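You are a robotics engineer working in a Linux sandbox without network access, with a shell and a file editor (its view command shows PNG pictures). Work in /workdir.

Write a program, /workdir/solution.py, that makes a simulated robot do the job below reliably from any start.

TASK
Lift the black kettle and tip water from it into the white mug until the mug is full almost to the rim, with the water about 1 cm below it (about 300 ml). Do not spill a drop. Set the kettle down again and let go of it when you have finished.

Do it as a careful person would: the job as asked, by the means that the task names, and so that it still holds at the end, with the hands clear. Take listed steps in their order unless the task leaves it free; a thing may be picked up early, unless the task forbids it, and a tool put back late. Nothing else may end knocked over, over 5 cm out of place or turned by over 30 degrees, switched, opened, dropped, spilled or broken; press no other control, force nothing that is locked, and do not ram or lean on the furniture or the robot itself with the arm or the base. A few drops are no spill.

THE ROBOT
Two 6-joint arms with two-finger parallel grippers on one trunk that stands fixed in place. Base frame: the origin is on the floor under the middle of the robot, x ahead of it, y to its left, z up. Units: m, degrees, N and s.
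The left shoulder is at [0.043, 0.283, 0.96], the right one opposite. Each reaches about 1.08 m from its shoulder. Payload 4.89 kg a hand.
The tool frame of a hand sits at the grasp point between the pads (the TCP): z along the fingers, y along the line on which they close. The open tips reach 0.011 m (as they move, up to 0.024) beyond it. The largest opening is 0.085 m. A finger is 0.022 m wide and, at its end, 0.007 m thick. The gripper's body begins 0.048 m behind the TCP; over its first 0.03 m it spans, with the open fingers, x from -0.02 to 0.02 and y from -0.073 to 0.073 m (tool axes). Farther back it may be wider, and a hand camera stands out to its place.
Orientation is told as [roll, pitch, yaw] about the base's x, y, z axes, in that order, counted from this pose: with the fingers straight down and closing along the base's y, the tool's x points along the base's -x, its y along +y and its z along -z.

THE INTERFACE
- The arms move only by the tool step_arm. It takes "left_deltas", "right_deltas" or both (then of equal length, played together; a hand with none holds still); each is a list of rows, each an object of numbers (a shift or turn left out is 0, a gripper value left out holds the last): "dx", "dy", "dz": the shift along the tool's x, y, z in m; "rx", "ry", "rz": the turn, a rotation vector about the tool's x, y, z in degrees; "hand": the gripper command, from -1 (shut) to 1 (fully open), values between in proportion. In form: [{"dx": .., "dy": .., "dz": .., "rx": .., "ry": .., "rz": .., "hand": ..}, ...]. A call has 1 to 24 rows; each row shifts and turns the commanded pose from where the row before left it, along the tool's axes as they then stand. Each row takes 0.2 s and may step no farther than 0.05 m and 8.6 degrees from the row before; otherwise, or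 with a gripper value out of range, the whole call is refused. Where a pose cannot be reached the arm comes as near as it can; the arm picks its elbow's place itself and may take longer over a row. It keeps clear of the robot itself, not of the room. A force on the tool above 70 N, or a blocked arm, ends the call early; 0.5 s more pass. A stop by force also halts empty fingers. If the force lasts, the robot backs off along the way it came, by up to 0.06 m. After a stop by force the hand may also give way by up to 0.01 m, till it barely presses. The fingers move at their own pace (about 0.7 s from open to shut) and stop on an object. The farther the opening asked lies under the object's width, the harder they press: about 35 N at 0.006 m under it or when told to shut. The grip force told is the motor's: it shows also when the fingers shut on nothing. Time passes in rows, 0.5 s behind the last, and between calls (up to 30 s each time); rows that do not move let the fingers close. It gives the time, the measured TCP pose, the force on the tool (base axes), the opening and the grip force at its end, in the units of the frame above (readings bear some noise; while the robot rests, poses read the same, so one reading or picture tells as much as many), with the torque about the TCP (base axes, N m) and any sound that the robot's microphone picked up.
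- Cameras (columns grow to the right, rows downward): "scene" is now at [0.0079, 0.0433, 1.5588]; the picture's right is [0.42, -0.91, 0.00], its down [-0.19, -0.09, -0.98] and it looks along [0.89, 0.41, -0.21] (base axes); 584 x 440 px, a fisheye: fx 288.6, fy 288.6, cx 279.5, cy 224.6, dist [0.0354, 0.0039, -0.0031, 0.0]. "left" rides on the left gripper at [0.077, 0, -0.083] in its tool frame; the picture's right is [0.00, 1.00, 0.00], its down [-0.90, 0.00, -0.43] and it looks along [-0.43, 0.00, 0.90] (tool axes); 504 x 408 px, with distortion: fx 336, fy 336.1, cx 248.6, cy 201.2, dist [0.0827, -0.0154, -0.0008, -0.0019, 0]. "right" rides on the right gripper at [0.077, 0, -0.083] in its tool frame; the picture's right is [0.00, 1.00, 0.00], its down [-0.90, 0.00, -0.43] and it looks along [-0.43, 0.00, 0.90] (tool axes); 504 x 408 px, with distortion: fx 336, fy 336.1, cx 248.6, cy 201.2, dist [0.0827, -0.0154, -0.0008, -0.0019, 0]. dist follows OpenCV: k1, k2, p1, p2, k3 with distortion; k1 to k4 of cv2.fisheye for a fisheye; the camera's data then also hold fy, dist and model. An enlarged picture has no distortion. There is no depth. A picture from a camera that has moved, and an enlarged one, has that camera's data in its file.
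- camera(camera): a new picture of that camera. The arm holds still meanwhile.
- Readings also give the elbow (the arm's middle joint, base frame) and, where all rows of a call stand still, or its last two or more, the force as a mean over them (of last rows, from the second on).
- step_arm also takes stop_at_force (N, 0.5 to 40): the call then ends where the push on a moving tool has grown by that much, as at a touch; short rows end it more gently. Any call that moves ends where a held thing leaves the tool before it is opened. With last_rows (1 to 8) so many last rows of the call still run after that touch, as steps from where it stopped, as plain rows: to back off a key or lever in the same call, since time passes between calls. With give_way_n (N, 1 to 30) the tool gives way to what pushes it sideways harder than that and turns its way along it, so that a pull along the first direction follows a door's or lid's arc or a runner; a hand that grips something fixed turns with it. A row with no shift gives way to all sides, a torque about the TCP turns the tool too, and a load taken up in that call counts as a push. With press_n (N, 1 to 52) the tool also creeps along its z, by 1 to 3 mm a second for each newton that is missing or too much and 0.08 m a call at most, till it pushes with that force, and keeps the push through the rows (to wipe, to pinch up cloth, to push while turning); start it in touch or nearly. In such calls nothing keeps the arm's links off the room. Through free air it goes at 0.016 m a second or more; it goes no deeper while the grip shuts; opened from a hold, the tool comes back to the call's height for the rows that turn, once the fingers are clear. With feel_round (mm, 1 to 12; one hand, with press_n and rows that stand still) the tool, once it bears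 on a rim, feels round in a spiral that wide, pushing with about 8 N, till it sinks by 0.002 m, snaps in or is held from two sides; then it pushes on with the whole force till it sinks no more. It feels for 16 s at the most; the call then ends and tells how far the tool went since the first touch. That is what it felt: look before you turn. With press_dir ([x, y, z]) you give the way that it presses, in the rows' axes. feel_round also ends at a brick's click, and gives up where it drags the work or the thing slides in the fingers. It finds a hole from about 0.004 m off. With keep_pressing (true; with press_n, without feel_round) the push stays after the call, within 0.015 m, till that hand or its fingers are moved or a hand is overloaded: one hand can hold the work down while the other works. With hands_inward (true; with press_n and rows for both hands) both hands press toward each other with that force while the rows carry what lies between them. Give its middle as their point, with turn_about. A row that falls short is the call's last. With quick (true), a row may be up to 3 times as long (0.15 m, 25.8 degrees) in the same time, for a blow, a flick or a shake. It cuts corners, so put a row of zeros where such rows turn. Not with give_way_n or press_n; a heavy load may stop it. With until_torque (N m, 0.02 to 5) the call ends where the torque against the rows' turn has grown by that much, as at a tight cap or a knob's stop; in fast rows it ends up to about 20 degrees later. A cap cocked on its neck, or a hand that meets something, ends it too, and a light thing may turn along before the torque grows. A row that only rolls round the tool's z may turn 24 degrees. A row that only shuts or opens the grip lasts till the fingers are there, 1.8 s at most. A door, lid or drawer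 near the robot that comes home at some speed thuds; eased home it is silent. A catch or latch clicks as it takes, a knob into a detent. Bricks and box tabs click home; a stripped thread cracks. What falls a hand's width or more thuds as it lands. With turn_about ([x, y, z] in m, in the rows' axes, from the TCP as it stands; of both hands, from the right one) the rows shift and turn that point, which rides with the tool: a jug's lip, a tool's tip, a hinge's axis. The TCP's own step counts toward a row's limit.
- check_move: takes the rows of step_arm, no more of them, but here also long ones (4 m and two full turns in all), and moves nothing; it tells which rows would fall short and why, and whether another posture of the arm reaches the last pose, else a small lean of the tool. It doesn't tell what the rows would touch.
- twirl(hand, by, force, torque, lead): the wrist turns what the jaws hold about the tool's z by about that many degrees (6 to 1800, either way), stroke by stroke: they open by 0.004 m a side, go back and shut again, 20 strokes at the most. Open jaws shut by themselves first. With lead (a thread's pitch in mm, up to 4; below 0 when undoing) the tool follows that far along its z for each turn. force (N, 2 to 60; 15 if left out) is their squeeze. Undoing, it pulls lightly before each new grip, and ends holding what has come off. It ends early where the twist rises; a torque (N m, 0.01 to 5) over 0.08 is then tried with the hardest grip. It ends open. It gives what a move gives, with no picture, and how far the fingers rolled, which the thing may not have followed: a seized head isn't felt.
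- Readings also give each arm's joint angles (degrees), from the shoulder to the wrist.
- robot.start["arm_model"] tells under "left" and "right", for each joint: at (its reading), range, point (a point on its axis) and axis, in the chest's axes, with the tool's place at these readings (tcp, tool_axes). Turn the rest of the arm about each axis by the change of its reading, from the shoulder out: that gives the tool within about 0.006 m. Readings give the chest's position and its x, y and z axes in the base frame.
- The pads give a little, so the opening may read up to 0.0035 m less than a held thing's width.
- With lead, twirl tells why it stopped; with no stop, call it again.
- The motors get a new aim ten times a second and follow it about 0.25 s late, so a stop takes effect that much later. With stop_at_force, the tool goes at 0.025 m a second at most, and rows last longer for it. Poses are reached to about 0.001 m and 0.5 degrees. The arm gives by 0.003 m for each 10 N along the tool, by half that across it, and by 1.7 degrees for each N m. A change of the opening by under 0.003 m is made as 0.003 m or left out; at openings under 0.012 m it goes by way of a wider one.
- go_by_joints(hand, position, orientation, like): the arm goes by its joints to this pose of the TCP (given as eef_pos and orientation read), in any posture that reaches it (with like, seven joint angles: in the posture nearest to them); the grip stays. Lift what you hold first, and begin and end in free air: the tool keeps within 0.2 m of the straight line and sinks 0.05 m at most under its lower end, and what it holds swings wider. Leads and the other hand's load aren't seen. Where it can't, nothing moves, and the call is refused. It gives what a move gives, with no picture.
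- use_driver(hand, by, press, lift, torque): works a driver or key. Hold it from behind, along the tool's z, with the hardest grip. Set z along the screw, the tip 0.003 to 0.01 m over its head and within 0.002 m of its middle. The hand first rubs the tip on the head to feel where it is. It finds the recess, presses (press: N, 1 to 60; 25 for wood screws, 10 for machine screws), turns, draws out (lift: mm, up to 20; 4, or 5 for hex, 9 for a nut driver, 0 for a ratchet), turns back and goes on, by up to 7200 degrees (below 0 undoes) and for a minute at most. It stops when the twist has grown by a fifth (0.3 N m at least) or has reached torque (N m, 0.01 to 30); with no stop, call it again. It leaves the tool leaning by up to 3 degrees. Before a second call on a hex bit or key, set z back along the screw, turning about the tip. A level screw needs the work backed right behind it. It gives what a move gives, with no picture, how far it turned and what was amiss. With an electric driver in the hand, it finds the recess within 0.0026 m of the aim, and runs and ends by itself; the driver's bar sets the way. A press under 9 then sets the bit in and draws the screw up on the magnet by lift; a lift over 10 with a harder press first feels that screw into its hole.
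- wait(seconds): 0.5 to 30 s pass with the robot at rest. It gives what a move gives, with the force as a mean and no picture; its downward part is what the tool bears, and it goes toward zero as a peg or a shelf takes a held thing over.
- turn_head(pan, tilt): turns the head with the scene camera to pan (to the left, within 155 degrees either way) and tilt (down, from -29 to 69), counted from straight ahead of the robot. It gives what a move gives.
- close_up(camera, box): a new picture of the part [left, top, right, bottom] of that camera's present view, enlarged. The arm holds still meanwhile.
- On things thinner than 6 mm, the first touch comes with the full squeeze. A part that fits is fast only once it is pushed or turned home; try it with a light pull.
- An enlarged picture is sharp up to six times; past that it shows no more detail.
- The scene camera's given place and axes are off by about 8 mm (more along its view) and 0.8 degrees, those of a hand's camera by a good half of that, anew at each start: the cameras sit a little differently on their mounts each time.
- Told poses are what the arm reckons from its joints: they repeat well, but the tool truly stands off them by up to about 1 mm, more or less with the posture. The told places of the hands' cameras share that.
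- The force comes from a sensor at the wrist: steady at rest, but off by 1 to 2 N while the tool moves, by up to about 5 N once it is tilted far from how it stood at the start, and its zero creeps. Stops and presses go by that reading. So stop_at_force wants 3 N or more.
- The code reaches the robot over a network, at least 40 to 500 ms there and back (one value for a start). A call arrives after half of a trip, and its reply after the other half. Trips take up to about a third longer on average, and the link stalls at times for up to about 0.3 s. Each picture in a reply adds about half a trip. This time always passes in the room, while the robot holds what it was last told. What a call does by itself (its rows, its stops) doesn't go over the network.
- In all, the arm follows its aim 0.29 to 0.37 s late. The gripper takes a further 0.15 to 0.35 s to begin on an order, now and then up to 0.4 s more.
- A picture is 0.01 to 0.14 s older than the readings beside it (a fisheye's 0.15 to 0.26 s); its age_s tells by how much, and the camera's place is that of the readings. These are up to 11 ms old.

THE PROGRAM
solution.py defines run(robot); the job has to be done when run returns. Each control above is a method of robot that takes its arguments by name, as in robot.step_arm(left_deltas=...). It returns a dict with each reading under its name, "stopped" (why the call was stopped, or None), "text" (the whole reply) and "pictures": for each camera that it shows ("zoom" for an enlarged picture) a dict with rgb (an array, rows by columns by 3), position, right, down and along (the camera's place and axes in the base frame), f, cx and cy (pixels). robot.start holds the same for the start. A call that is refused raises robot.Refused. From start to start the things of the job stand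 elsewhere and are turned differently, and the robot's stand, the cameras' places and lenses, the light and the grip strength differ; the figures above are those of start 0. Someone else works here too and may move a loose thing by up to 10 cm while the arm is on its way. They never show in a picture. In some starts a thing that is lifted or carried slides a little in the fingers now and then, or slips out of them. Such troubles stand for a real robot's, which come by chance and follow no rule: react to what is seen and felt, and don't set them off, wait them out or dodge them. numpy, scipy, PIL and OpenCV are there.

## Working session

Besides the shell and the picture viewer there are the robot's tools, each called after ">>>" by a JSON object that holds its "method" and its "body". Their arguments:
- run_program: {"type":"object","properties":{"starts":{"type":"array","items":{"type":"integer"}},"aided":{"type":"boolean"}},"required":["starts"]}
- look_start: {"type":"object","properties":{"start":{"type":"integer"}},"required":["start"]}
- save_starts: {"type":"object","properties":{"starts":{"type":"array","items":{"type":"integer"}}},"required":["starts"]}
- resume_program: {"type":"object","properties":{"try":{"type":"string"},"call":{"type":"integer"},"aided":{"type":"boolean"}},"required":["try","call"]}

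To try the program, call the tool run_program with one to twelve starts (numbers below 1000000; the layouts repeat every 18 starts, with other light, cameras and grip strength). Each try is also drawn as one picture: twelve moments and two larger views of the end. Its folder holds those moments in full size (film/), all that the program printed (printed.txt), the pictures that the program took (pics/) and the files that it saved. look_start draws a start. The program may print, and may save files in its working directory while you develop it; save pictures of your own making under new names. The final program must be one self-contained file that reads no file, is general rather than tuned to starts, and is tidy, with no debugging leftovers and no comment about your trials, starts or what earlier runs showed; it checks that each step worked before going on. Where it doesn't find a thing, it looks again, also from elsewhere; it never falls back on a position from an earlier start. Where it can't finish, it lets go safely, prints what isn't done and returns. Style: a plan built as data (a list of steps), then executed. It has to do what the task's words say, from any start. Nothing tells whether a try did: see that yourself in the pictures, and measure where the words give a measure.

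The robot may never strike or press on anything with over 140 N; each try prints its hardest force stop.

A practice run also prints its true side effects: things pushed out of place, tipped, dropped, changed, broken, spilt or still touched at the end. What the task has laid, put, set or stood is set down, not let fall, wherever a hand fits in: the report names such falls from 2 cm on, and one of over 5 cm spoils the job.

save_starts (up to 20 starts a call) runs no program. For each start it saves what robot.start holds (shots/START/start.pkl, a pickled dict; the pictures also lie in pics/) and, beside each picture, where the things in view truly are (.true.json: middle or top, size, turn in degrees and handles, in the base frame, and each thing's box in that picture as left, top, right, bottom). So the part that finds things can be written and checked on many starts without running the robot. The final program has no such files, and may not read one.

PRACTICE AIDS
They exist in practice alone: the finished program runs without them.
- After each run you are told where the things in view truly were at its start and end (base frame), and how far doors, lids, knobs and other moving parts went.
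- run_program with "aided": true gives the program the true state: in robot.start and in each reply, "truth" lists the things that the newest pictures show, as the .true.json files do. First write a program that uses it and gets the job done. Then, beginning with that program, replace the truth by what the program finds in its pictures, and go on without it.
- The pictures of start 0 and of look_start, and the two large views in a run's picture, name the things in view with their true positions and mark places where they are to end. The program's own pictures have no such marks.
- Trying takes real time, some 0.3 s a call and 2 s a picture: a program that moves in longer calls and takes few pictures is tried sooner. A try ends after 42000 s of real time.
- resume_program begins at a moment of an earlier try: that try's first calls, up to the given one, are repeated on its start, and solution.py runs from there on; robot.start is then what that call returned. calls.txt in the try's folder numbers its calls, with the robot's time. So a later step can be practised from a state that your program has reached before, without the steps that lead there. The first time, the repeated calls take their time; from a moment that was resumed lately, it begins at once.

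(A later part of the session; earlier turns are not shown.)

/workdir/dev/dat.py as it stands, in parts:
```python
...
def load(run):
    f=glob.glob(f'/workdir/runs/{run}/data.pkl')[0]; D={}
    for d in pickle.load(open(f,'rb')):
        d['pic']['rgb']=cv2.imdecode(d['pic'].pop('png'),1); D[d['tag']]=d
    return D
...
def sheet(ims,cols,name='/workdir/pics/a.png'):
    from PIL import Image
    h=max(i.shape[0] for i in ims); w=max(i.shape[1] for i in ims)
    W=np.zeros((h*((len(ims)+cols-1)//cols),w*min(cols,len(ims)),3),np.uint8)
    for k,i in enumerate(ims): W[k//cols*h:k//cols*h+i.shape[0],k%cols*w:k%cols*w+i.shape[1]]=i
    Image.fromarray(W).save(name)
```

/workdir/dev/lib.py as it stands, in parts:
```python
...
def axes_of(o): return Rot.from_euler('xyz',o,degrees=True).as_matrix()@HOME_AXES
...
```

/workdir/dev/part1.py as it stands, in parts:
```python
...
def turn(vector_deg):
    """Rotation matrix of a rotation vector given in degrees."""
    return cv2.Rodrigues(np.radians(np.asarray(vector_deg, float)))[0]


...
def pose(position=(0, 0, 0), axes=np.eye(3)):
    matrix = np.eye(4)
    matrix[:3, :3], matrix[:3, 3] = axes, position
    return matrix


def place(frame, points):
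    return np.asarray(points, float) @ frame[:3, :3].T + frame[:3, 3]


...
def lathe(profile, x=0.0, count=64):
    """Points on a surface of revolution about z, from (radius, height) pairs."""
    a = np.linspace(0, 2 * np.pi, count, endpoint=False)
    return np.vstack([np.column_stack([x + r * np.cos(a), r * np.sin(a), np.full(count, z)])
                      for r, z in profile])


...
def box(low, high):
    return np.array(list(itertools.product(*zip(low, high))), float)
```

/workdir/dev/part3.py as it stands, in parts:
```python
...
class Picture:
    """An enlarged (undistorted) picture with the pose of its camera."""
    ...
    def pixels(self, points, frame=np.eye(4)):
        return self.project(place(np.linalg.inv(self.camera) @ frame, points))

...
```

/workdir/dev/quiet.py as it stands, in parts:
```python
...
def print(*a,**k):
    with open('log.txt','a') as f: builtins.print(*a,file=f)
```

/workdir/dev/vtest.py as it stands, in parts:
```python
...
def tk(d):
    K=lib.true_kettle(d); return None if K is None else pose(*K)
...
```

```bash
cd /workdir; cat dev/part1.py dev/part3.py dev/vtest.py dev/v1.py dev/dat.py
```

```text
# ---------------------------------------------------------------- geometry

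UP = np.array([0.0, 0.0, 1.0])
FINGERS_DOWN = np.diag([-1.0, 1.0, -1.0])


def unit(v):
    return np.asarray(v, float) / np.linalg.norm(v)


def turn(vector_deg):
    """Rotation matrix of a rotation vector given in degrees."""
    return cv2.Rodrigues(np.radians(np.asarray(vector_deg, float)))[0]


def turn_vector(rotation):
    return np.degrees(Rotation.from_matrix(rotation).as_rotvec())


def yaw_pitch(yaw, pitch):
    """Axes whose x points to the compass angle yaw and dips by pitch."""
    return turn([0, 0, yaw]) @ turn([0, pitch, 0])


def heading(yaw, pitch=0.0):
    return yaw_pitch(yaw, pitch)[:, 0]


def pose(position=(0, 0, 0), axes=np.eye(3)):
    matrix = np.eye(4)
    matrix[:3, :3], matrix[:3, 3] = axes, position
    return matrix


def place(frame, points):
    return np.asarray(points, float) @ frame[:3, :3].T + frame[:3, 3]


def shifted(frame, shift):
    return pose(shift) @ frame


def nudged(frame, change, pivot=(0, 0, 0)):
    """The frame shifted by change[:3] and turned by change[3:] about pivot, in its own axes."""
    axes = turn(change[3:6])
    return frame @ pose(change[:3] + pivot - axes @ pivot, axes)


def distance(a, b):
    return float(np.linalg.norm(a[:3, 3] - b[:3, 3]))


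def angle(a, b):
    return float(np.linalg.norm(turn_vector(a[:3, :3].T @ b[:3, :3])))


def yaw_of(frame):
    return float(np.degrees(np.arctan2(-frame[0, 1], frame[1, 1])))


def tilt_of(frame):
    return float(np.degrees(np.arccos(np.clip(frame[2, 2], -1, 1))))


def lathe(profile, x=0.0, count=64):
    """Points on a surface of revolution about z, from (radius, height) pairs."""
    a = np.linspace(0, 2 * np.pi, count, endpoint=False)
    return np.vstack([np.column_stack([x + r * np.cos(a), r * np.sin(a), np.full(count, z)])
                      for r, z in profile])


def tube(path, half_width, half_depth):
    """Convex pieces of a tube of elliptic section along a path of (x, z) points."""
    path = np.array([(x, 0, z) for x, z in path])
    a = np.linspace(0, 2 * np.pi, 24, endpoint=False)[:, None]
    rings = [centre + half_width * np.cos(a) * np.cross([0, 1, 0], unit(along))
             + half_depth * np.sin(a) * [0, 1, 0]
             for centre, along in zip(path, np.gradient(path, axis=0))]
    return [np.vstack(pair) for pair in zip(rings, rings[1:])]


def box(low, high):
    return np.array(list(itertools.product(*zip(low, high))), float)


# ---------------------------------------------------------------- vision

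class Picture:
    """An enlarged (undistorted) picture with the pose of its camera."""

    def __init__(self, data):
        self.rgb = np.asarray(data["rgb"], np.float32)
        axes = np.column_stack([data["right"], data["down"], data["along"]])
        self.told = pose(data["position"], Rotation.from_matrix(axes).as_matrix())
        self.camera = self.told
        self.f, self.centre = float(data["f"]), np.array([data["cx"], data["cy"]], float)
        self.size = np.array(self.rgb.shape[1::-1])
        self.hidden = np.zeros(self.rgb.shape[:2], np.uint8)
        self.layers = {}

    def pixels(self, points, frame=np.eye(4)):
        return self.project(place(np.linalg.inv(self.camera) @ frame, points))

    def project(self, seen):
        return self.centre + self.f * seen[..., :2] / np.maximum(seen[..., 2:], 0.02)

    def hide(self, parts, frame):
        """Marks where the convex parts stand as of no use for measuring."""
        for part in parts:
            corners = np.clip(self.pixels(part, frame), -1e4, 1e4).astype(np.int32)
            cv2.fillConvexPoly(self.hidden, cv2.convexHull(corners), 1)

    def usable(self, pixels):
        inside = np.all((pixels > 3) & (pixels < self.size - 4), axis=-1)
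        at = np.clip(np.round(pixels), 0, self.size - 1).astype(int)
        return inside & (self.hidden[at[..., 1], at[..., 0]] == 0)

    def layer(self, look, blur):
        """A grey picture in which things of that look are bright, in units of the mean brightness."""
        key = (look, round(blur, 1))
        if key not in self.layers:
            grey = self.rgb.min(axis=2) if look == "white" else -self.rgb.max(axis=2)
            self.layers[key] = cv2.GaussianBlur(grey / max(self.rgb.mean(), 20.0), (0, 0), key[1])
        return self.layers[key]


def sample(image, pixels):
    flat = pixels.reshape(-1, pixels.shape[-2], 2).astype(np.float32)
    values = cv2.remap(image, flat, None, cv2.INTER_LINEAR, borderMode=cv2.BORDER_REPLICATE)
    return values.reshape(pixels.shape[:-1] + image.shape[2:])


def outline(picture, shape, seen_from):
    """Points on the shape's silhouette (its own frame) and their outward normals in the picture."""
    scale = picture.f / seen_from[2, 3]
    points, normals, owners = [], [], []
    cover = np.zeros(picture.hidden.shape, np.uint8)
    for part in shape.parts:
        flat = picture.project(place(seen_from, part)).astype(np.float32)
        hull = cv2.convexHull(flat, returnPoints=False).ravel()
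        cv2.fillConvexPoly(cover, np.round(np.clip(flat[hull], -1e4, 1e4)).astype(np.int32), 1)
        loop = np.append(hull, hull[0])
        sides = np.diff(flat[loop], axis=0)
        run = np.append(0, np.cumsum(np.linalg.norm(sides, axis=1)))
        stops = np.arange(0.5, run[-1] / (shape.spacing * scale)) * shape.spacing * scale
        side = sides[np.searchsorted(run, stops).clip(1, len(sides)) - 1]
        points.append(np.column_stack([np.interp(stops, run, c) for c in part[loop].T]))
        normals.append(side[:, ::-1] * [1, -1] / np.linalg.norm(side, axis=1, keepdims=True))
    points, normals = np.vstack(points), np.vstack(normals)
    flat = picture.project(place(seen_from, points))
    beyond = np.clip(np.round(flat + 2.5 * normals), 0, picture.size - 1).astype(int)
    keep = picture.usable(flat) & (cover[beyond[:, 1], beyond[:, 0]] == 0)
    return points[keep], normals[keep]


def find_edges(picture, shape, seen_from, reach):
    """Looks within reach (m) across the silhouette for the shape's edge."""
    points, normals = outline(picture, shape, seen_from)
    if not len(points):
        return points, normals, normals, np.zeros(0)
    scale = picture.f / seen_from[2, 3]
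    flat = picture.project(place(seen_from, points))
    steps = np.arange(-np.ceil(reach * scale) - 3, np.ceil(reach * scale) + 4)
    lines = flat[:, None] + steps[:, None] * normals[:, None]
    along = normals[:, None, ::-1] * [-1, 1]
    grey = picture.layer(shape.look, 1.0)
    profile = np.mean([sample(grey, lines + k * along) for k in (-3, -1.5, 0, 1.5, 3)], axis=0)
    drop, steps = profile[:, :-4] - profile[:, 4:], steps[2:-2]
    best = (drop.clip(0) ** 0.5 * np.exp(-0.5 * (steps / steps[-1]) ** 2)).argmax(axis=1)
    best, rows = best.clip(1, len(steps) - 2), np.arange(len(points))
    for _ in range(2):
        best = (best + np.sign(drop[rows, best + 1] - drop[rows, best - 1]).astype(int)
                * (np.maximum(drop[rows, best + 1], drop[rows, best - 1]) > drop[rows, best])
                ).clip(1, len(steps) - 2)
    before, peak, after = (drop[rows, best + k] for k in (-1, 0, 1))
    offset = steps[best] + np.clip(0.5 * (after - before) / np.maximum(2 * peak - before - after, 1e-6), -1, 1)
    strength = np.clip((peak - 0.05) / 0.15, 0, 1) * (peak >= np.maximum(before, after))
    return points, normals / scale, flat + offset[:, None] * normals, strength


def fit(sightings, start, spread, reaches=(0.008, 0.005, 0.003, 0.002)):
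    """Adjusts parameters until the shapes' silhouettes lie on the pictures' edges.

    sightings(parameters) lists (picture, shape, pose of the shape in the camera); spread is the
    expected size of each parameter. Returns the parameters and, for each sighting, the share of
    its silhouette that lies on an edge.
    """
    x, spread = np.array(start, float) / spread, np.asarray(spread, float)
    for reach in reaches:
        edges = [find_edges(*sighting, reach) for sighting in sightings(x * spread)]
        strength = np.concatenate([e[3] for e in edges])

        def misses(values):
            return [np.sum((picture.project(place(seen_from, points)) - found) * normals, axis=1)
                    for (picture, _, seen_from), (points, normals, found, _)
                    in zip(sightings(values * spread), edges)]

        miss = np.concatenate(misses(x))
        slope = np.column_stack([(np.concatenate(misses(x + d)) - miss) / 0.01
                                 for d in 0.01 * np.eye(len(x))])
        step = np.zeros(len(x))
        for width in reach * np.array([0.6, 0.4, 0.3, 0.25]):
            weight = strength / (1 + ((miss + slope @ step) / width) ** 2) ** 2 / EDGE_NOISE ** 2
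            step = -np.linalg.solve(slope.T @ (slope * weight[:, None]) + np.eye(len(x)),
                                    slope.T @ (weight * miss) + x)
        x = x + step
    support = [float(np.sum(e[3] * (np.abs(m) < 0.001)) / max(len(m), 40))
               for e, m in zip(edges, misses(x))]
    return x * spread, support


def track(pictures, shape, guess, spread, pivot=np.zeros(3)):
    """The pose of a shape that stands within about twice the spread of the guess, and its support."""
    spread = np.maximum(spread, 1e-6)

    def sightings(change):
        return [(p, shape, np.linalg.inv(p.camera) @ nudged(guess, change, pivot)) for p in pictures]

    changes = np.random.default_rng(0).normal(size=(2500, 6)) * spread
    changes[0] = 0
    turns = Rotation.from_rotvec(np.radians(changes[:, 3:])).as_matrix()
    scores = np.zeros(len(changes))
    for picture, _, seen_from in sightings(np.zeros(6)):
        points, normals = (a[::2] for a in outline(picture, shape, seen_from))
        if len(points):
            moved = (points - pivot) @ turns.transpose(0, 2, 1) + pivot + changes[:, None, :3]
            flat = picture.project(place(seen_from, moved))
            width = 0.004 * picture.f / seen_from[2, 3]
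            grey = picture.layer(shape.look, width / 2)
            drop = sample(grey, flat - width * normals) - sample(grey, flat + width * normals)
            scores += np.clip(drop, -0.2, 0.4).mean(axis=1)
    fits = [fit(sightings, changes[i], spread) for i in [0, *np.argsort(-scores)[:3]]]
    change, support = max(fits, key=lambda f: np.mean(f[1]))
    return nudged(guess, change, pivot), float(np.mean(support))


def upright_things(picture, grey, radius, height, least):
    """Places on the bench where an upright cylinder stands out in grey, the clearest first."""
    grid = np.stack(np.meshgrid(np.arange(0.45, 1.2, 0.008), np.arange(-0.7, 0.6, 0.008),
                                [BENCH]), axis=-1).reshape(-1, 1, 3)
    toward = (picture.camera[:3, 3] - grid) * [1, 1, 0]
    toward /= np.linalg.norm(toward, axis=-1, keepdims=True)
    across = np.cross(UP, toward)

    def patch(fronts, sides, heights):
        front, side, up = np.array(list(itertools.product(fronts, sides, heights))).T[..., None]
        flat = picture.pixels(grid + radius * (front * toward + side * across) + height * up * UP)
        return np.where(picture.usable(flat).all(axis=1), sample(grey, flat).mean(axis=1), np.nan)

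    inside = patch([0.75], [-0.65, 0, 0.65], [0.08, 0.35, 0.6, 0.85])
    around = np.array([patch([0], [-1.35], [0.05, 0.3, 0.55]), patch([0], [1.35], [0.05, 0.3, 0.55]),
                       patch([1.5], [-0.6, 0, 0.6], [0])])
    score = np.nan_to_num(inside - 0.5 * (around.mean(axis=0) + around.max(axis=0)), nan=-1.0)
    found = []
    while score.max() > least:
        found.append(grid[score.argmax(), 0])
        score[np.linalg.norm(grid[:, 0] - found[-1], axis=1) < 0.08] = -1
    return found


import numpy as np, cv2, itertools, pickle, time
from scipy.spatial.transform import Rotation
from collections import namedtuple
import lib
from dat import *
np.set_printoptions(precision=4,suppress=True,linewidth=160)
exec(open('part1.py').read())
Shape=namedtuple('Shape','parts look spacing'); EDGE_NOISE=0.0012; BENCH=0.88
exec(open('part3.py').read())
def tk(d):
    K=lib.true_kettle(d); return None if K is None else pose(*K)
def tm(d): return pose(lib.true_mug(d)-0.095*UP)
def draw(p,shape,T,gamma=0.7,im=None,col=(0,255,0)):
    if im is None: im=(255*(p.rgb/255)**gamma).astype(np.uint8); im[p.hidden>0,2]=200
    pts,n=outline(p,shape,np.linalg.inv(p.camera)@T)
    for u in p.pixels(pts,T): cv2.circle(im,(int(round(u[0]*16)),int(round(u[1]*16))),12,col,-1,cv2.LINE_AA,4)
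    return im
exec(open('vtest.py').read())
KET=Shape([lathe([(0.070,0),(0.076,0.006),(0.078,0.025),(0.0605,0.193)]),
  np.array([[0.078,0.003,0.196],[0.078,-0.003,0.196],[0.052,0.032,0.196],[0.052,-0.032,0.196],[0.0655,0,0.158]]),
  lathe([(0.011,0.218),(0.012,0.223),(0.009,0.227)],x=0.012,count=24)]+
  tube([(-0.06,0.179),(-0.08,0.180),(-0.098,0.1805),(-0.112,0.174),(-0.1205,0.162),(-0.122,0.148),(-0.124,0.11),(-0.126,0.076),(-0.122,0.060),(-0.112,0.050),(-0.098,0.0455),(-0.075,0.041)],0.0112,0.012),'black',0.004)
MUG=Shape([lathe([(0.034,0),(0.0385,0.005),(0.039,0.0935),(0.038,0.095)])],'white',0.003)
ims=[]
for r,t in [('011_start27','v3k'),('011_start27','up'),('011_start27','p1k'),('011_start36','p0k')]:
    d=load(r)[t]; p=Picture(d['pic']); t0=time.time()
    T,s=track([p],KET,tk(d),[0.005]*3+[1]*3,np.array([0,0,0.1])); print(r,t,s,T[:3,3]-tk(d)[:3,3],angle(T,tk(d)),time.time()-t0)
    ims.append(cv2.resize(draw(p,KET,T)[::-1,::-1],None,fx=1.4,fy=1.4,interpolation=cv2.INTER_CUBIC))
sheet(ims,2)
import pickle,cv2,glob,numpy as np
def load(run):
    f=glob.glob(f'/workdir/runs/{run}/data.pkl')[0]; D={}
    for d in pickle.load(open(f,'rb')):
        d['pic']['rgb']=cv2.imdecode(d['pic'].pop('png'),1); D[d['tag']]=d
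    return D
RUNS=['010_start1']+[f'011_start{s}' for s in (20,22,24,26,27,30,31,32,36)]
def sheet(ims,cols,name='/workdir/pics/a.png'):
    from PIL import Image
    h=max(i.shape[0] for i in ims); w=max(i.shape[1] for i in ims)
    W=np.zeros((h*((len(ims)+cols-1)//cols),w*min(cols,len(ims)),3),np.uint8)
    for k,i in enumerate(ims): W[k//cols*h:k//cols*h+i.shape[0],k%cols*w:k%cols*w+i.shape[1]]=i
    Image.fromarray(W).save(name)
```

```bash
cd /workdir; cat dev/plan.py dev/e7.py dev/e6.py
```

```text
class Kin:
    def __init__(s,start,hand):
        m=start['arm_model'][hand]; k=[i for i,a in enumerate(m['axis']) if np.linalg.norm(a)>0.5]; s.k=k
        s.at=np.array(m['at'])[k]; s.range=np.array(m['range'])[k]; c=np.array(start['chest position'])
        s.point=np.array(m['point'])[k]+c; s.axis=np.array([unit(a) for a in np.array(m['axis'])[k]])
        s.tcp=np.array(m['tcp'])+c; s.R=Rot.from_matrix(np.array(m['tool_axes']).T).as_matrix()
    def fk(s,q):
        R=np.eye(3); t=np.zeros(3); P=[];A=[]
        for i in range(6):
            P.append(R@s.point[i]+t); A.append(R@s.axis[i])
            Ri=cv2.Rodrigues(s.axis[i]*np.radians(q[i]-s.at[i]))[0]
            t=t+R@(s.point[i]-Ri@s.point[i]); R=R@Ri
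        return R@s.tcp+t,R@s.R,np.array(P),np.array(A)
    def ik(s,p,R,q=None):
        q=s.at.copy() if q is None else q
        for _ in range(40):
            pp,RR,P,A=s.fk(q)
            e=np.r_[p-pp,0.3*cv2.Rodrigues(R@RR.T)[0].ravel()]
            if np.linalg.norm(e)<3e-4: return q
            J=np.vstack([np.cross(A,pp-P).T,0.3*A.T])
            d=np.degrees(np.linalg.solve(J.T@J+1e-5*np.eye(6),J.T@e))
            q=np.clip(q+d*min(1,20/np.abs(d).max()),s.range[:,0]+3,s.range[:,1]-3)
        return None
    def balls(s,q):
        p,R,P,A=s.fk(q); z=R[:,2]; W2=p-0.242*z; W1=P[4]; F=P[3]
        seg=[(P[2],F,8),(F+0.03*unit(F-W1),W1,4),(W1+0.03*unit(W1-W2),W2,4),(W2-0.03*z,p-0.085*z,6)]
        B=[np.r_[a+(b-a)*t,0.045] for a,b,n in seg for t in np.linspace(0,1,n)]
        B+=[np.r_[p+R@v[:3],v[3]] for v in np.array([[0,.04,-.04,.033],[0,-.04,-.04,.033],[0,.04,0,.018],[0,-.04,0,.018],[.09,0,-.095,.026]])]
        return np.array(B)
def ring(r,z,n=24,x=0.0):
    a=np.linspace(0,2*np.pi,n,endpoint=False); return np.column_stack([x+r*np.cos(a),r*np.sin(a),np.full(n,z)])
KHULL=np.vstack([ring(r,z) for r,z in [(0.075,0),(0.078,0.02),(0.075,0.05),(0.072,0.08),(0.069,0.11),(0.067,0.135),(0.064,0.16),(0.061,0.196)]]+[[LIP,[0.071,0,0.178],[-0.062,0.108,0.022],[0.013,0,0.23]]])
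def lip_height(xy,R,posts,rim):
    P=(KHULL-LIP)@R.T; floor=np.full(len(P),0.88+0.012)
    for x,y,r,top in posts:
        floor=np.where(np.hypot(P[:,0]+xy[0]-x,P[:,1]+xy[1]-y)<r,np.maximum(floor,top),floor)
    return max((floor-P[:,2]).max(),rim+0.010)
def view(target,az,el,dist,roll=0):
    eye=np.asarray(target)+dist*heading(az,-el); al=unit(target-eye)
    return aim(eye,target,rot(al,roll)@UP)
def gap(A,B): return (np.linalg.norm(A[:,None,:3]-B[None,:,:3],axis=2)-A[:,None,3]-B[None,:,3]).min()
def choose(KR,KL,M,posts,l,Q,verbose=False):
    out=[]
    for yaw in range(60,181,10):
        xy=M[:2]-0.012*heading(yaw,0)[:2]; q=None; balls=[]; hs=[]
        for tip in (35,55,68,80,95):
            RK=kaxes(yaw,tip); z=lip_height(xy,RK,posts,M[2]); hs.append(z-M[2])
            if tip==35: z=max(z,1.0+0.196*np.cos(np.radians(tip)))
            R=RK@Q.T; lip=np.r_[xy,z]; q=KR.ik(lip-R@l,R,q)
            if q is None or q[2]<18 or not 15<q[4]<160: q=None; break
            balls+= [KR.balls(q),np.array([np.r_[lip+RK@(np.array([0,0,h])-LIP),0.085] for h in (0.04,0.1,0.17)])]
        if q is None: continue
        balls=np.vstack(balls)
        for off in (40,25,10,-10,-25,-40):
            az=yaw+off; pose=view(M,az,45,0.38); ql=KL.ik(*pose)
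            if ql is None or az<100: continue
            g=gap(KL.balls(ql),balls)
            cost=(hs[2]-0.01)*1000+max(0,0.06-g)*1000+abs(yaw-130)*0.05+abs(off-25)*0.05
            out.append((round(cost,1),yaw,az,round(g,3),np.round(hs,3)))
    out.sort(key=lambda o:o[0])
    return out
def run(robot):
    b=Bot(robot); KR=Kin(robot.start,'right'); KL=Kin(robot.start,'left'); data=[]
    def rec(tag,r):
        pic=dict(list(r['pictures'].values())[0]); pic['png']=cv2.imencode('.png',pic.pop('rgb'))[1]
        data.append(dict(tag=tag,pic=pic,truth=r['truth'],read={k:v for k,v in b.last.items() if k not in('pictures','text','truth','arm_model')}))
        pickle.dump(data,open('data.pkl','wb')); return r
    def full(tag,cam='left'): return rec(tag,robot.camera(camera=cam))
    def zoom(tag,pic,P,rad,cam='left'):
        c=project(pic,P)[0]; h=rad*pic['f']/np.linalg.norm(P-pic['position']); H,W=pic['rgb'].shape[:2]
        return rec(tag,robot.close_up(camera=cam,box=[int(max(0,c[0]-h)),int(max(0,c[1]-h)),int(min(W,c[0]+h)),int(min(H,c[1]+h))]))
    D=HOME_AXES
    b.move('left',[0.36,0.42,1.30],D,step=0.045); b.move('right',[0.33,-0.40,1.27],D,step=0.045)
    b.last=robot.turn_head(pan=-3,tilt=36)
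    r=full('scene','scene'); sp=r['pictures']['scene']
    r=rec('scenez',robot.close_up(camera='scene',box=[160,120,440,330]))
    def mugs(r):
        out=[]
        for t in r['truth']:
            if t['name']=='mug':
                a=np.radians(t['yaw']); out.append(np.array(t['centre'])+[-0.019*np.cos(a),-0.019*np.sin(a),0.048])
        return out
    M=true_mug(r); P,RK=true_kettle(r); P0=P.copy()
    for i,(T,az,el,d,roll) in enumerate([(M,180,45,0.38,0),(M,125,50,0.38,0),(M,215,60,0.29,0),(P+0.1*UP,135,32,0.42,0),(P+0.1*UP,165,30,0.45,0)]):
        b.move('left',*view(T,az,el,d,roll),step=0.04,turn=7)
        r=full(f'v{i}'); pic=r['pictures']['left']
        zoom(f'v{i}m',pic,M,0.075)
        if i>=3: r=zoom(f'v{i}k',pic,P+0.11*UP,0.17)
    kpic=pic
    def kz(tag,P,RK):
        r=zoom(tag,kpic,P+0.11*RK[:,2],0.17); K=true_kettle(r); print(tag,b.last['t'],kdesc(K),b.last['right_gripper_width'],b.last['right_grip_force'],b.last['right_ft_force']); return K
    P,RK=true_kettle(r)
    yaw0=np.degrees(np.arctan2(RK[1,0],RK[0,0]))
    for psi in (0,5,10,15,20,25):
        R=frame(heading(yaw0-90+psi,30),-UP); G=P+RK@[-0.121,0,0.157]+0.005*R[:,2]; q=KR.ik(G+0.02*UP,R)
        if q is not None and q[2]>15: break
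    b.move('right',G-0.2*R[:,2]+0.03*UP,R,grip=0.1,step=0.04)
    b.move('right',G-0.07*R[:,2]); full('rpre','right')
    P2,RK2=kz('pre',P,RK); G+=P2-P; P=P2
    b.move('right',G-0.07*R[:,2]); b.move('right',G,step=0.012)
    b.last=robot.wait(seconds=0.6); F0=np.array(b.last['right_mean force'])
    b.grip('right',-1); kz('shut',P,RK); full('rshut','right')
    b.move('right',G+0.02*UP,step=0.004); b.last=robot.wait(seconds=0.6); print('psi',psi,'weight',np.array(b.last['right_mean force'])-F0)
    kz('up2',P+0.02*UP,RK)
    b.move('right',G+[-0.015,0,0.06],step=0.01); b.move('right',G+[-0.03,0,0.115],step=0.012)
    P,RK=kz('up',P+[-0.03,0,0.115],RK); r=zoom('base',kpic,P0,0.13); full('rup','right')
    def inhand(P,RK):
        p,R=b.pose('right'); return R.T@(P+RK@LIP-p),R.T@RK
    l,Q=inhand(P,RK)
    r=full('scene2','scene'); ms=mugs(r); 
    M=true_mug(r); others=[m for d in data for m in mugs(d) if np.linalg.norm(m-M)>0.105 and m[1]<M[1]] or [np.array([P0[0]-0.22,M[1]-0.19,0])]; others=np.unique(np.round(others,2),axis=0)
    posts=[(P0[0],P0[1],0.10,0.913),(M[0],M[1],0.045,M[2]+0.008),(M[0],M[1],0.082,M[2]+0.002)]+[(m[0],m[1],0.09,0.99) for m in others]
    c=choose(KR,KL,M,posts,l,Q)[0]; print(c); yaw,az=c[1:3]; xy=M[:2]-0.012*heading(yaw,0)[:2]
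    def tcp(lip,yaw,tip):
        R=kaxes(yaw,tip)@Q.T; return lip-R@l,R
    def over(tip,extra): return tcp(np.r_[xy,lip_height(xy,kaxes(yaw,tip),posts,M[2])+extra],yaw,tip)
    b.move('left',*view(M+0.06*UP,az,42,0.46),step=0.04,turn=7)
    high=tcp(np.r_[xy,1.0+0.196*np.cos(np.radians(35))],yaw,35)
    b.move('right',*high,step=0.012,turn=3); b.say('right','high')
    b.move('right',*over(52,0.03),step=0.006,turn=2); b.say('right','52')
    for i,(T,a,el,d) in enumerate([(M+0.08*UP,az+(40 if az<165 else -40),35,0.45),(M,az,45,0.38)]):
        pose=view(T,a,el,d); g=gap(KL.balls(KL.ik(*pose)),KR.balls(KR.ik(*b.cmd['right']))); print('gap',g)
        if g<0.03: continue
        b.move('left',*pose,step=0.04,turn=7); r=full(f'p{i}'); kpic=r['pictures']['left']
        p,R=b.pose('right'); RK=R@Q; P=p+R@l-RK@LIP
        P,RK=kz(f'p{i}k',P,RK); zoom(f'p{i}m',kpic,M+0.01*UP,0.075)
    l,Q=inhand(P,RK); full('rp','right')
    b.move('left',*view(M+0.06*UP,az,42,0.46),step=0.04,turn=7)
    b.move('right',*high,step=0.008,turn=2)
    b.move('right',*tcp(P0+[-0.03,0,0.115]+kaxes(yaw0,0)@LIP,yaw0+5,0),step=0.012,turn=3); b.say('right','back')
    b.move('left',*view(P0+0.1*UP,165,30,0.45),step=0.04,turn=7); kpic=full('b')['pictures']['left']
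    P,RK=kz('back',P0+[-0.03,0,0.115],kaxes(90,0)); l,Q=inhand(P,RK)
    def place(dx,dz): return tcp(P0+[dx,0,dz]+kaxes(yaw0+5,0)@LIP,yaw0+5,0)
    b.move('right',*place(-0.015,0.06),step=0.01,turn=2); b.move('right',*place(0,0.02),step=0.008,turn=2); b.say('right','hover')
    P,RK=kz('hover',P0+0.02*UP,kaxes(90,0)); l,Q=inhand(P,RK)
    b.move('right',*place(0,0.012),step=0.004,turn=1)
    b.move('right',*place(0,-0.008),step=0.002,turn=1,stop_at_force=8); b.say('right','down')
    kz('down',P0,kaxes(90,0))
    b.grip('right',0.1); p,R=b.cmd['right']; b.move('right',p-0.1*R[:,2],step=0.015)
    kz('end',P0,kaxes(90,0))
def run(robot):
    b=Bot(robot)
    r=robot.camera(camera='left'); M=true_mug(r)
    P,RK=true_kettle(r); p,R=b.pose('right'); l,Q=R.T@(P+RK@LIP-p),R.T@RK
    def tcp(lip,yaw,tip):
        R=kaxes(yaw,tip)@Q.T; return lip-R@l,R
    yaw=135; d=heading(yaw,0)
    b.move('left',*aim(M+[-0.17,0.05,0.20],M+[0,0,0.0],UP))
    pic=b.keep('full',robot.camera(camera='left'))['pictures']['left']
    def at(tip): return tcp(np.r_[M[:2]-BACK*d[:2],M[2]+HIGH+0.0007*max(0,74-tip)],yaw,tip)
    b.move('right',*at(66),step=0.004,turn=0.5)
    b.zoom('z66','left',pic,M+[0,0,0.01],70)
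    t0=66
    for tip in TIPS:
        n=max(1,int(round(abs(tip-t0)/(RATE if tip>t0 else 2.0))))
        b.play('right',[at(t) for t in np.linspace(t0,tip,n+1)[1:]]); t0=tip
        r=b.zoom('z%d'%tip,'left',pic,M+[0,0,0.01],70)
        print(tip,b.last['t'],b.last['right_ft_force'],kdesc(true_kettle(r)))
    robot.wait(seconds=2)
    b.zoom('end','left',pic,M+[0,0,0.01],70)
BACK=0.012; HIGH=0.010; RATE=0.6; TIPS=[74,77,80,83,64]
```

```bash
cd /workdir/dev; cat > v2.py <<'EOF'
exec(open('vtest.py').read())
ims=[]
for r,t in [('011_start27','v3k'),('011_start27','up'),('011_start27','p0k'),('011_start36','p0k')]:
    d=load(r)[t]; p=Picture(d['pic'])
    im=(255*(p.rgb/255)**0.55).astype(np.uint8)
    ims.append(cv2.resize(im[::-1,::-1],None,fx=1.5,fy=1.5,interpolation=cv2.INTER_CUBIC))
sheet(ims,2)
print(load('011_start27')['v3k']['truth'])
EOF
python3 v2.py
```

```text
[{'name': 'kettle', 'centre': [0.98, 0.077, 0.994], 'size': [0.219, 0.156, 0.196], 'yaw': -90.0, 'tilt': 0, 'foot_top_z': [0.896, 1.092], 'handles': [[0.98, -0.017, 1.009]]}, {'name': 'mug', 'centre': [0.728, 0.058, 0.927], 'size': [0.116, 0.078, 0.095], 'yaw': 133.0, 'tilt': 0, 'foot_top_z': [0.88, 0.975], 'handles': [[0.692, 0.098, 0.935]]}, {'name': 'kettle lid', 'centre': [0.981, 0.105, 1.095], 'handles': [[0.98, 0.121, 1.118]], 'moves': 'turns', 'axis': [1.0, 0.0, 0.0], 'pivot': [0.98, 0.046, 1.095], 'now': -0.0, 'shut_open': [0.0, 82.0]}, {'name': 'microwave power dial', 'centre': [0.57, 0.397, 1.074], 'handles': [[0.57, 0.397, 1.074]], 'moves': 'turns', 'axis': [1.0, 0.0, 0.0], 'pivot': [0.584, 0.397, 1.074], 'now': 180.0, 'shut_open': [0.0, 180.0]}, {'name': 'microwave timer dial', 'centre': [0.57, 0.397, 0.977], 'handles': [[0.57, 0.397, 0.977]], 'moves': 'turns', 'axis': [1.0, 0.0, 0.0], 'pivot':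 [0.584, 0.397, 0.977], 'now': -0.0, 'shut_open': [0.0, 300.0]}, {'name': 'kettle switch', 'centre': [0.883, 0.053, 0.918], 'handles': [[0.879, 0.05, 0.922]], 'moves': 'turns', 'axis': [0.5, -0.87, 0.0], 'pivot': [0.917, 0.072, 0.918], 'now': 0.0, 'shut_open': [0.0, 14.0]}, {'name': 'kettle base', 'centre': [0.98, 0.108, 0.891], 'size': [0.179, 0.179, 0.023], 'yaw': -90.0, 'tilt': 0, 'foot_top_z': [0.88, 0.903]}, {'name': 'microwave plug', 'centre': [1.168, 0.29, 1.02], 'size': [0.036, 0.04, 0.043], 'yaw': -90.0, 'tilt': 90, 'foot_top_z': [1.0, 1.04]}, {'name': 'microwave cord', 'centre': [1.076, 0.343, 0.903], 'corners': [[0.944, 0.42, 0.92], [0.944, 0.42, 0.92], [1.155, 0.284, 0.911], [1.157, 0.29, 0.962]], 'top_z': 0.99}, {'name': 'microwave turntable', 'centre': [0.764, 0.618, 0.928], 'moves': 'turns', 'axis': [0.0, 0.0, 1.0], 'pivot': [0.764, 0.618, 0.92], 'now': 0.0, 'shut_open': [0.0, 90.0]}, {'name': 'microwave door', 'centre': [0.598, 0.626, 1.021], 'handles': [[0.546, 0.481, 1.021]], 'moves': 'turns', 'axis': [0.0, 0.0, -1.0], 'pivot': [0.584, 0.798, 1.015], 'now': 0.0, 'shut_open': [0.0, 100.0]}]
```

View /workdir/pics/a.png

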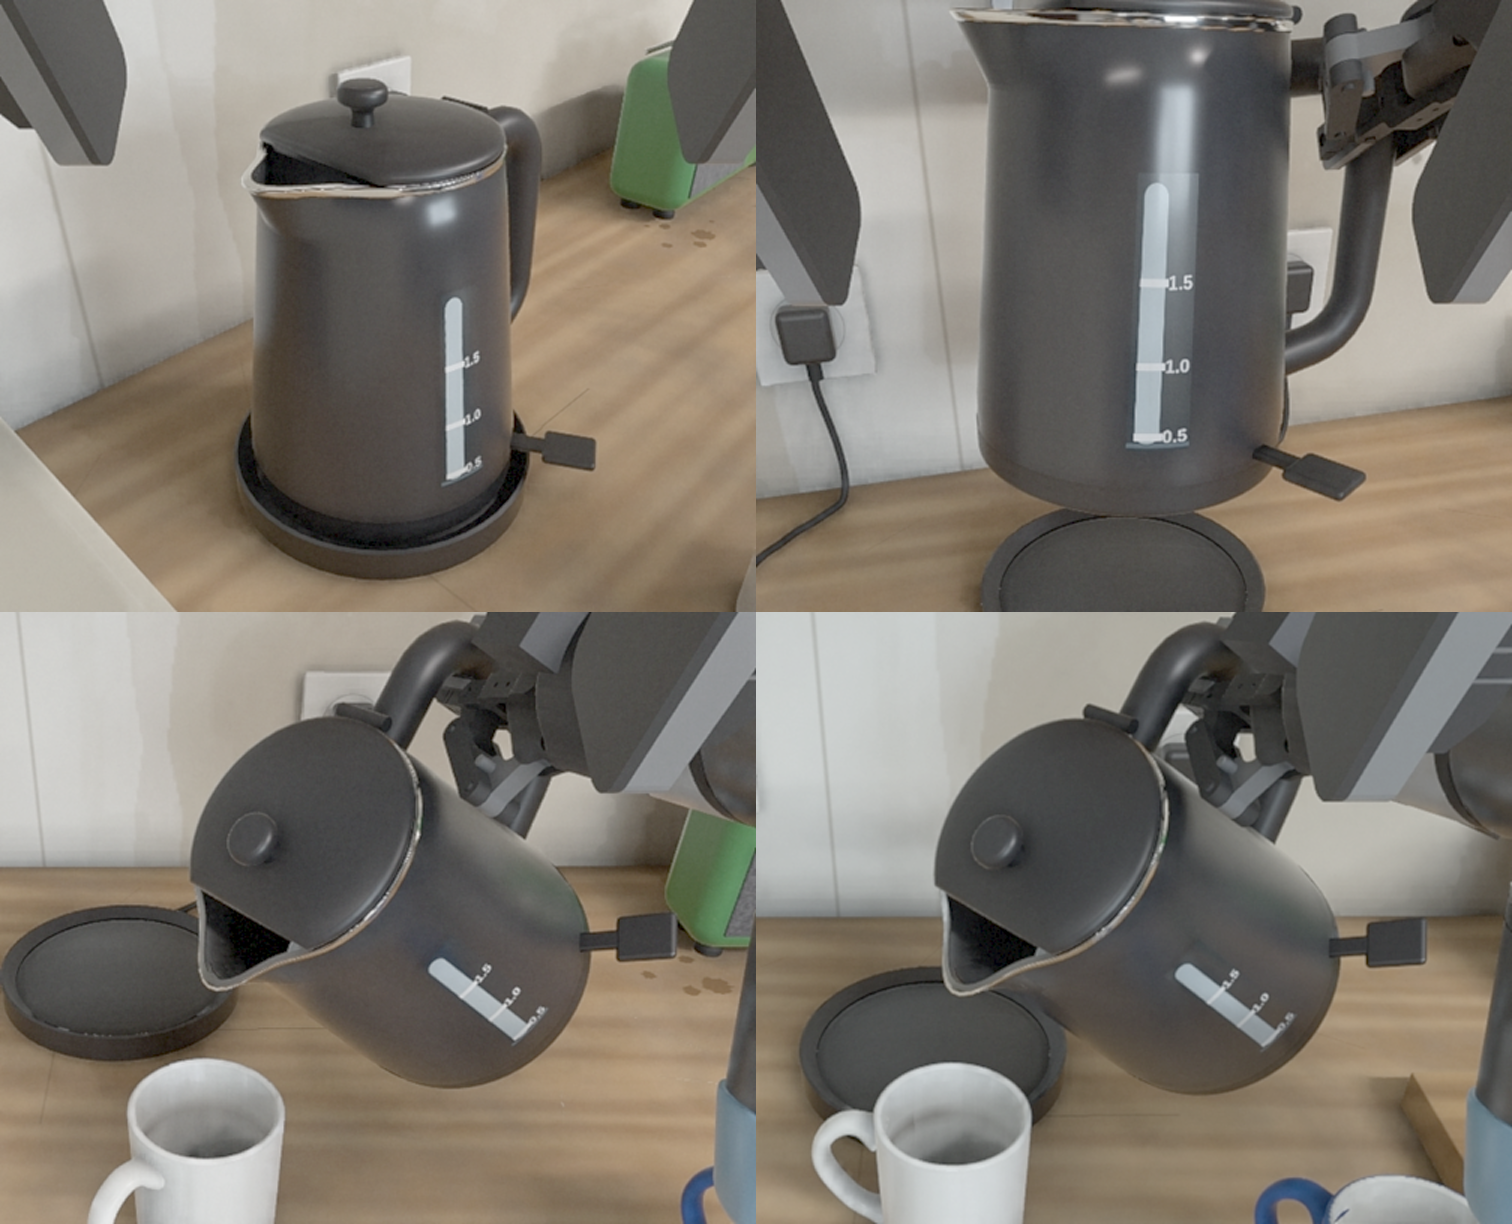

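```bash
cd /workdir/dev; cat > v3.py <<'EOF'
exec(open('vtest.py').read())
def tool(d,h): return pose(d['read'][h+'_eef_pos'],lib.axes_of(d['read'][h+'_orientation']))
FING=[box([-0.012,0.041,-0.05],[0.012,0.075,0.013]),box([-0.012,-0.075,-0.05],[0.012,-0.041,0.013])]
def rightparts():
    return [box([-0.014,-0.035,-0.03],[0.014,0.035,0.022]),box([-0.022,-0.07,-0.10],[0.022,0.07,-0.025]),lathe([(0.048,-0.29),(0.048,-0.08)],count=12),box([0.03,-0.03,-0.125],[0.11,0.03,-0.07])]
ims=[]
for r,t in [('011_start27','v4'),('011_start27','p0'),('011_start27','up'),('011_start36','p0k'),('011_start36','pre'),('011_start20','p1k')]:
    d=load(r)[t]; p=Picture(d['pic']); im=(255*(p.rgb/255)**0.55).astype(np.uint8)
    for parts,T in((FING,tool(d,'left')),(rightparts(),tool(d,'right'))):
        for part in parts:
            c=cv2.convexHull(np.clip(p.pixels(part,T),-1e4,1e4).astype(np.int32)); cv2.polylines(im,[c],True,(0,255,0),1)
    ims.append(im[::-1,::-1])
sheet(ims,3)
EOF
python3 v3.py
```

```text
(no output)
```

View /workdir/pics/a.png

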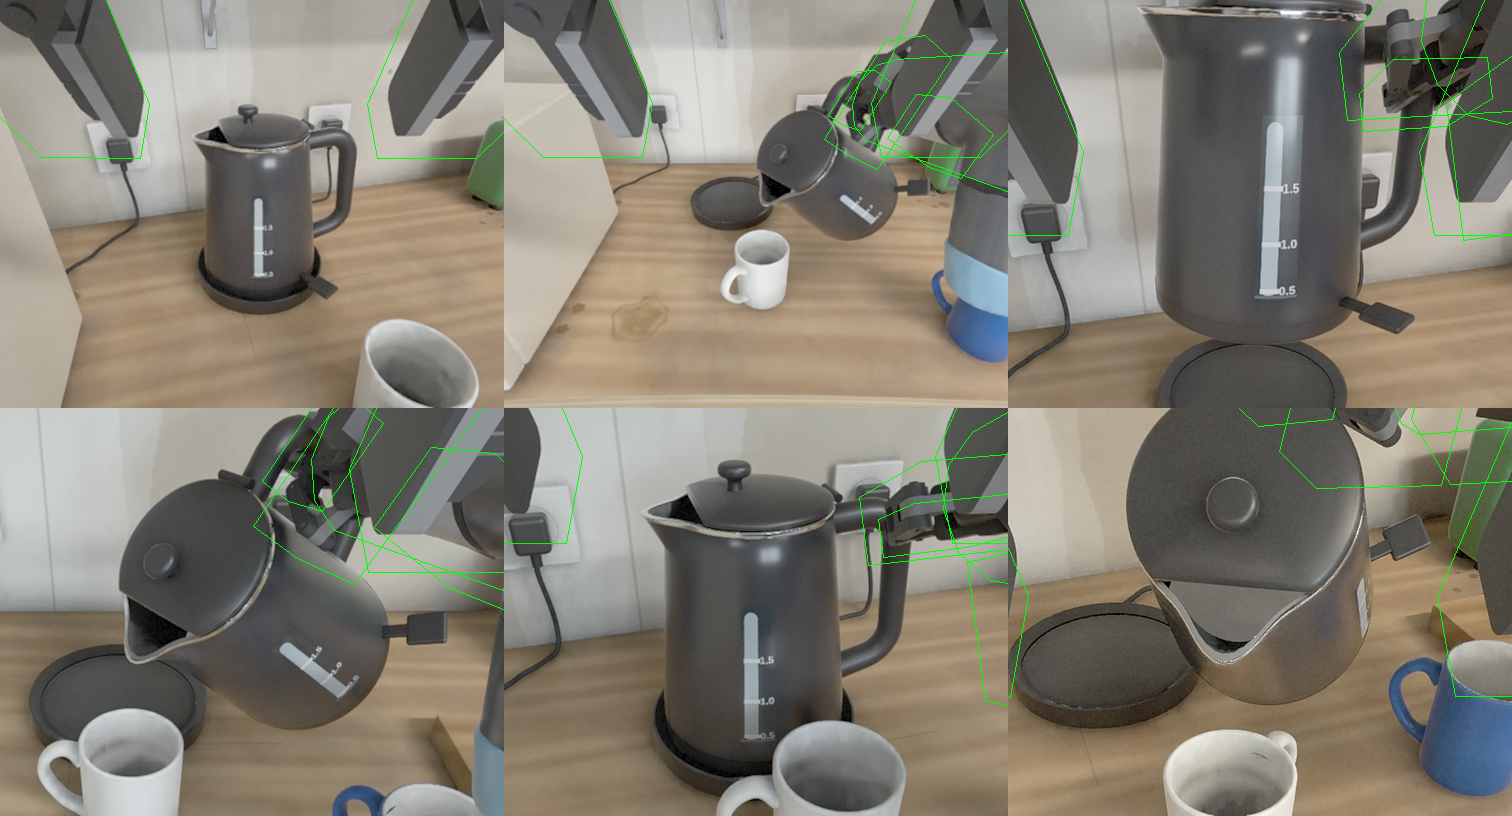

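```bash
cd /workdir/dev; cat > v4.py <<'EOF'
exec(open('vtest.py').read())
# back-project features with truth to get first guesses
def local_on_body(p,T,uv):
    o=place(np.linalg.inv(T),p.camera[:3,3]); d=T[:3,:3].T@p.camera[:3,:3]@np.r_[(np.array(uv)-p.centre)/p.f,1]
    t=np.arange(0.1,0.7,0.0002); X=o+t[:,None]*d; r=np.hypot(X[:,0],X[:,1]); ins=r<0.078-(X[:,2]-0.025)*(0.0175/0.168)
    return X[ins.argmax()]
d=load('011_start27')['up']; p=Picture(d['pic']); T=tk(d)
for u,v in [(1157,183),(1146,200),(1168,200),(1137,430),(1160,430),(1149,445)]:
    print(local_on_body(p,T,(503-(u-756)/1.5,407-v/1.5)))
d=load('011_start27')['v3k']; p=Picture(d['pic']); T=tk(d)
for u,v in [(455,297),(446,310),(464,310),(446,470),(464,465)]:
    print(local_on_body(p,T,(503-u/1.5,407-v/1.5)))
def onz(p,T,uv,z):
    o=place(np.linalg.inv(T),p.camera[:3,3]); d=T[:3,:3].T@p.camera[:3,:3]@np.r_[(np.array(uv)-p.centre)/p.f,1]
    X=o+d*(z-o[2])/d[2]; return turn([0,0,-120])@X
for u,v in [(546,432),(596,437),(594,468),(545,461),(512,434),(512,445)]:
    print('sw',onz(p,T,(503-u/1.5,407-v/1.5),0.025))
EOF
python3 v4.py
```

```text
[0.0151 0.0634 0.1469]
[0.019  0.063  0.1408]
[0.0108 0.0649 0.1409]
[0.0212 0.0722 0.0492]
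[0.0116 0.0745 0.049 ]
[0.0162 0.0744 0.0425]
[0.012  0.0643 0.145 ]
[0.0172 0.0636 0.1399]
[0.0066 0.066  0.1363]
[0.0209 0.0725 0.0482]
[0.0093 0.0752 0.0458]
sw [0.1007 0.0176 0.025 ]
sw [0.1296 0.0207 0.025 ]
sw [ 0.1291 -0.0067  0.025 ]
sw [ 0.102 -0.008  0.025]
sw [0.0813 0.0106 0.025 ]
sw [0.0824 0.0008 0.025 ]
```

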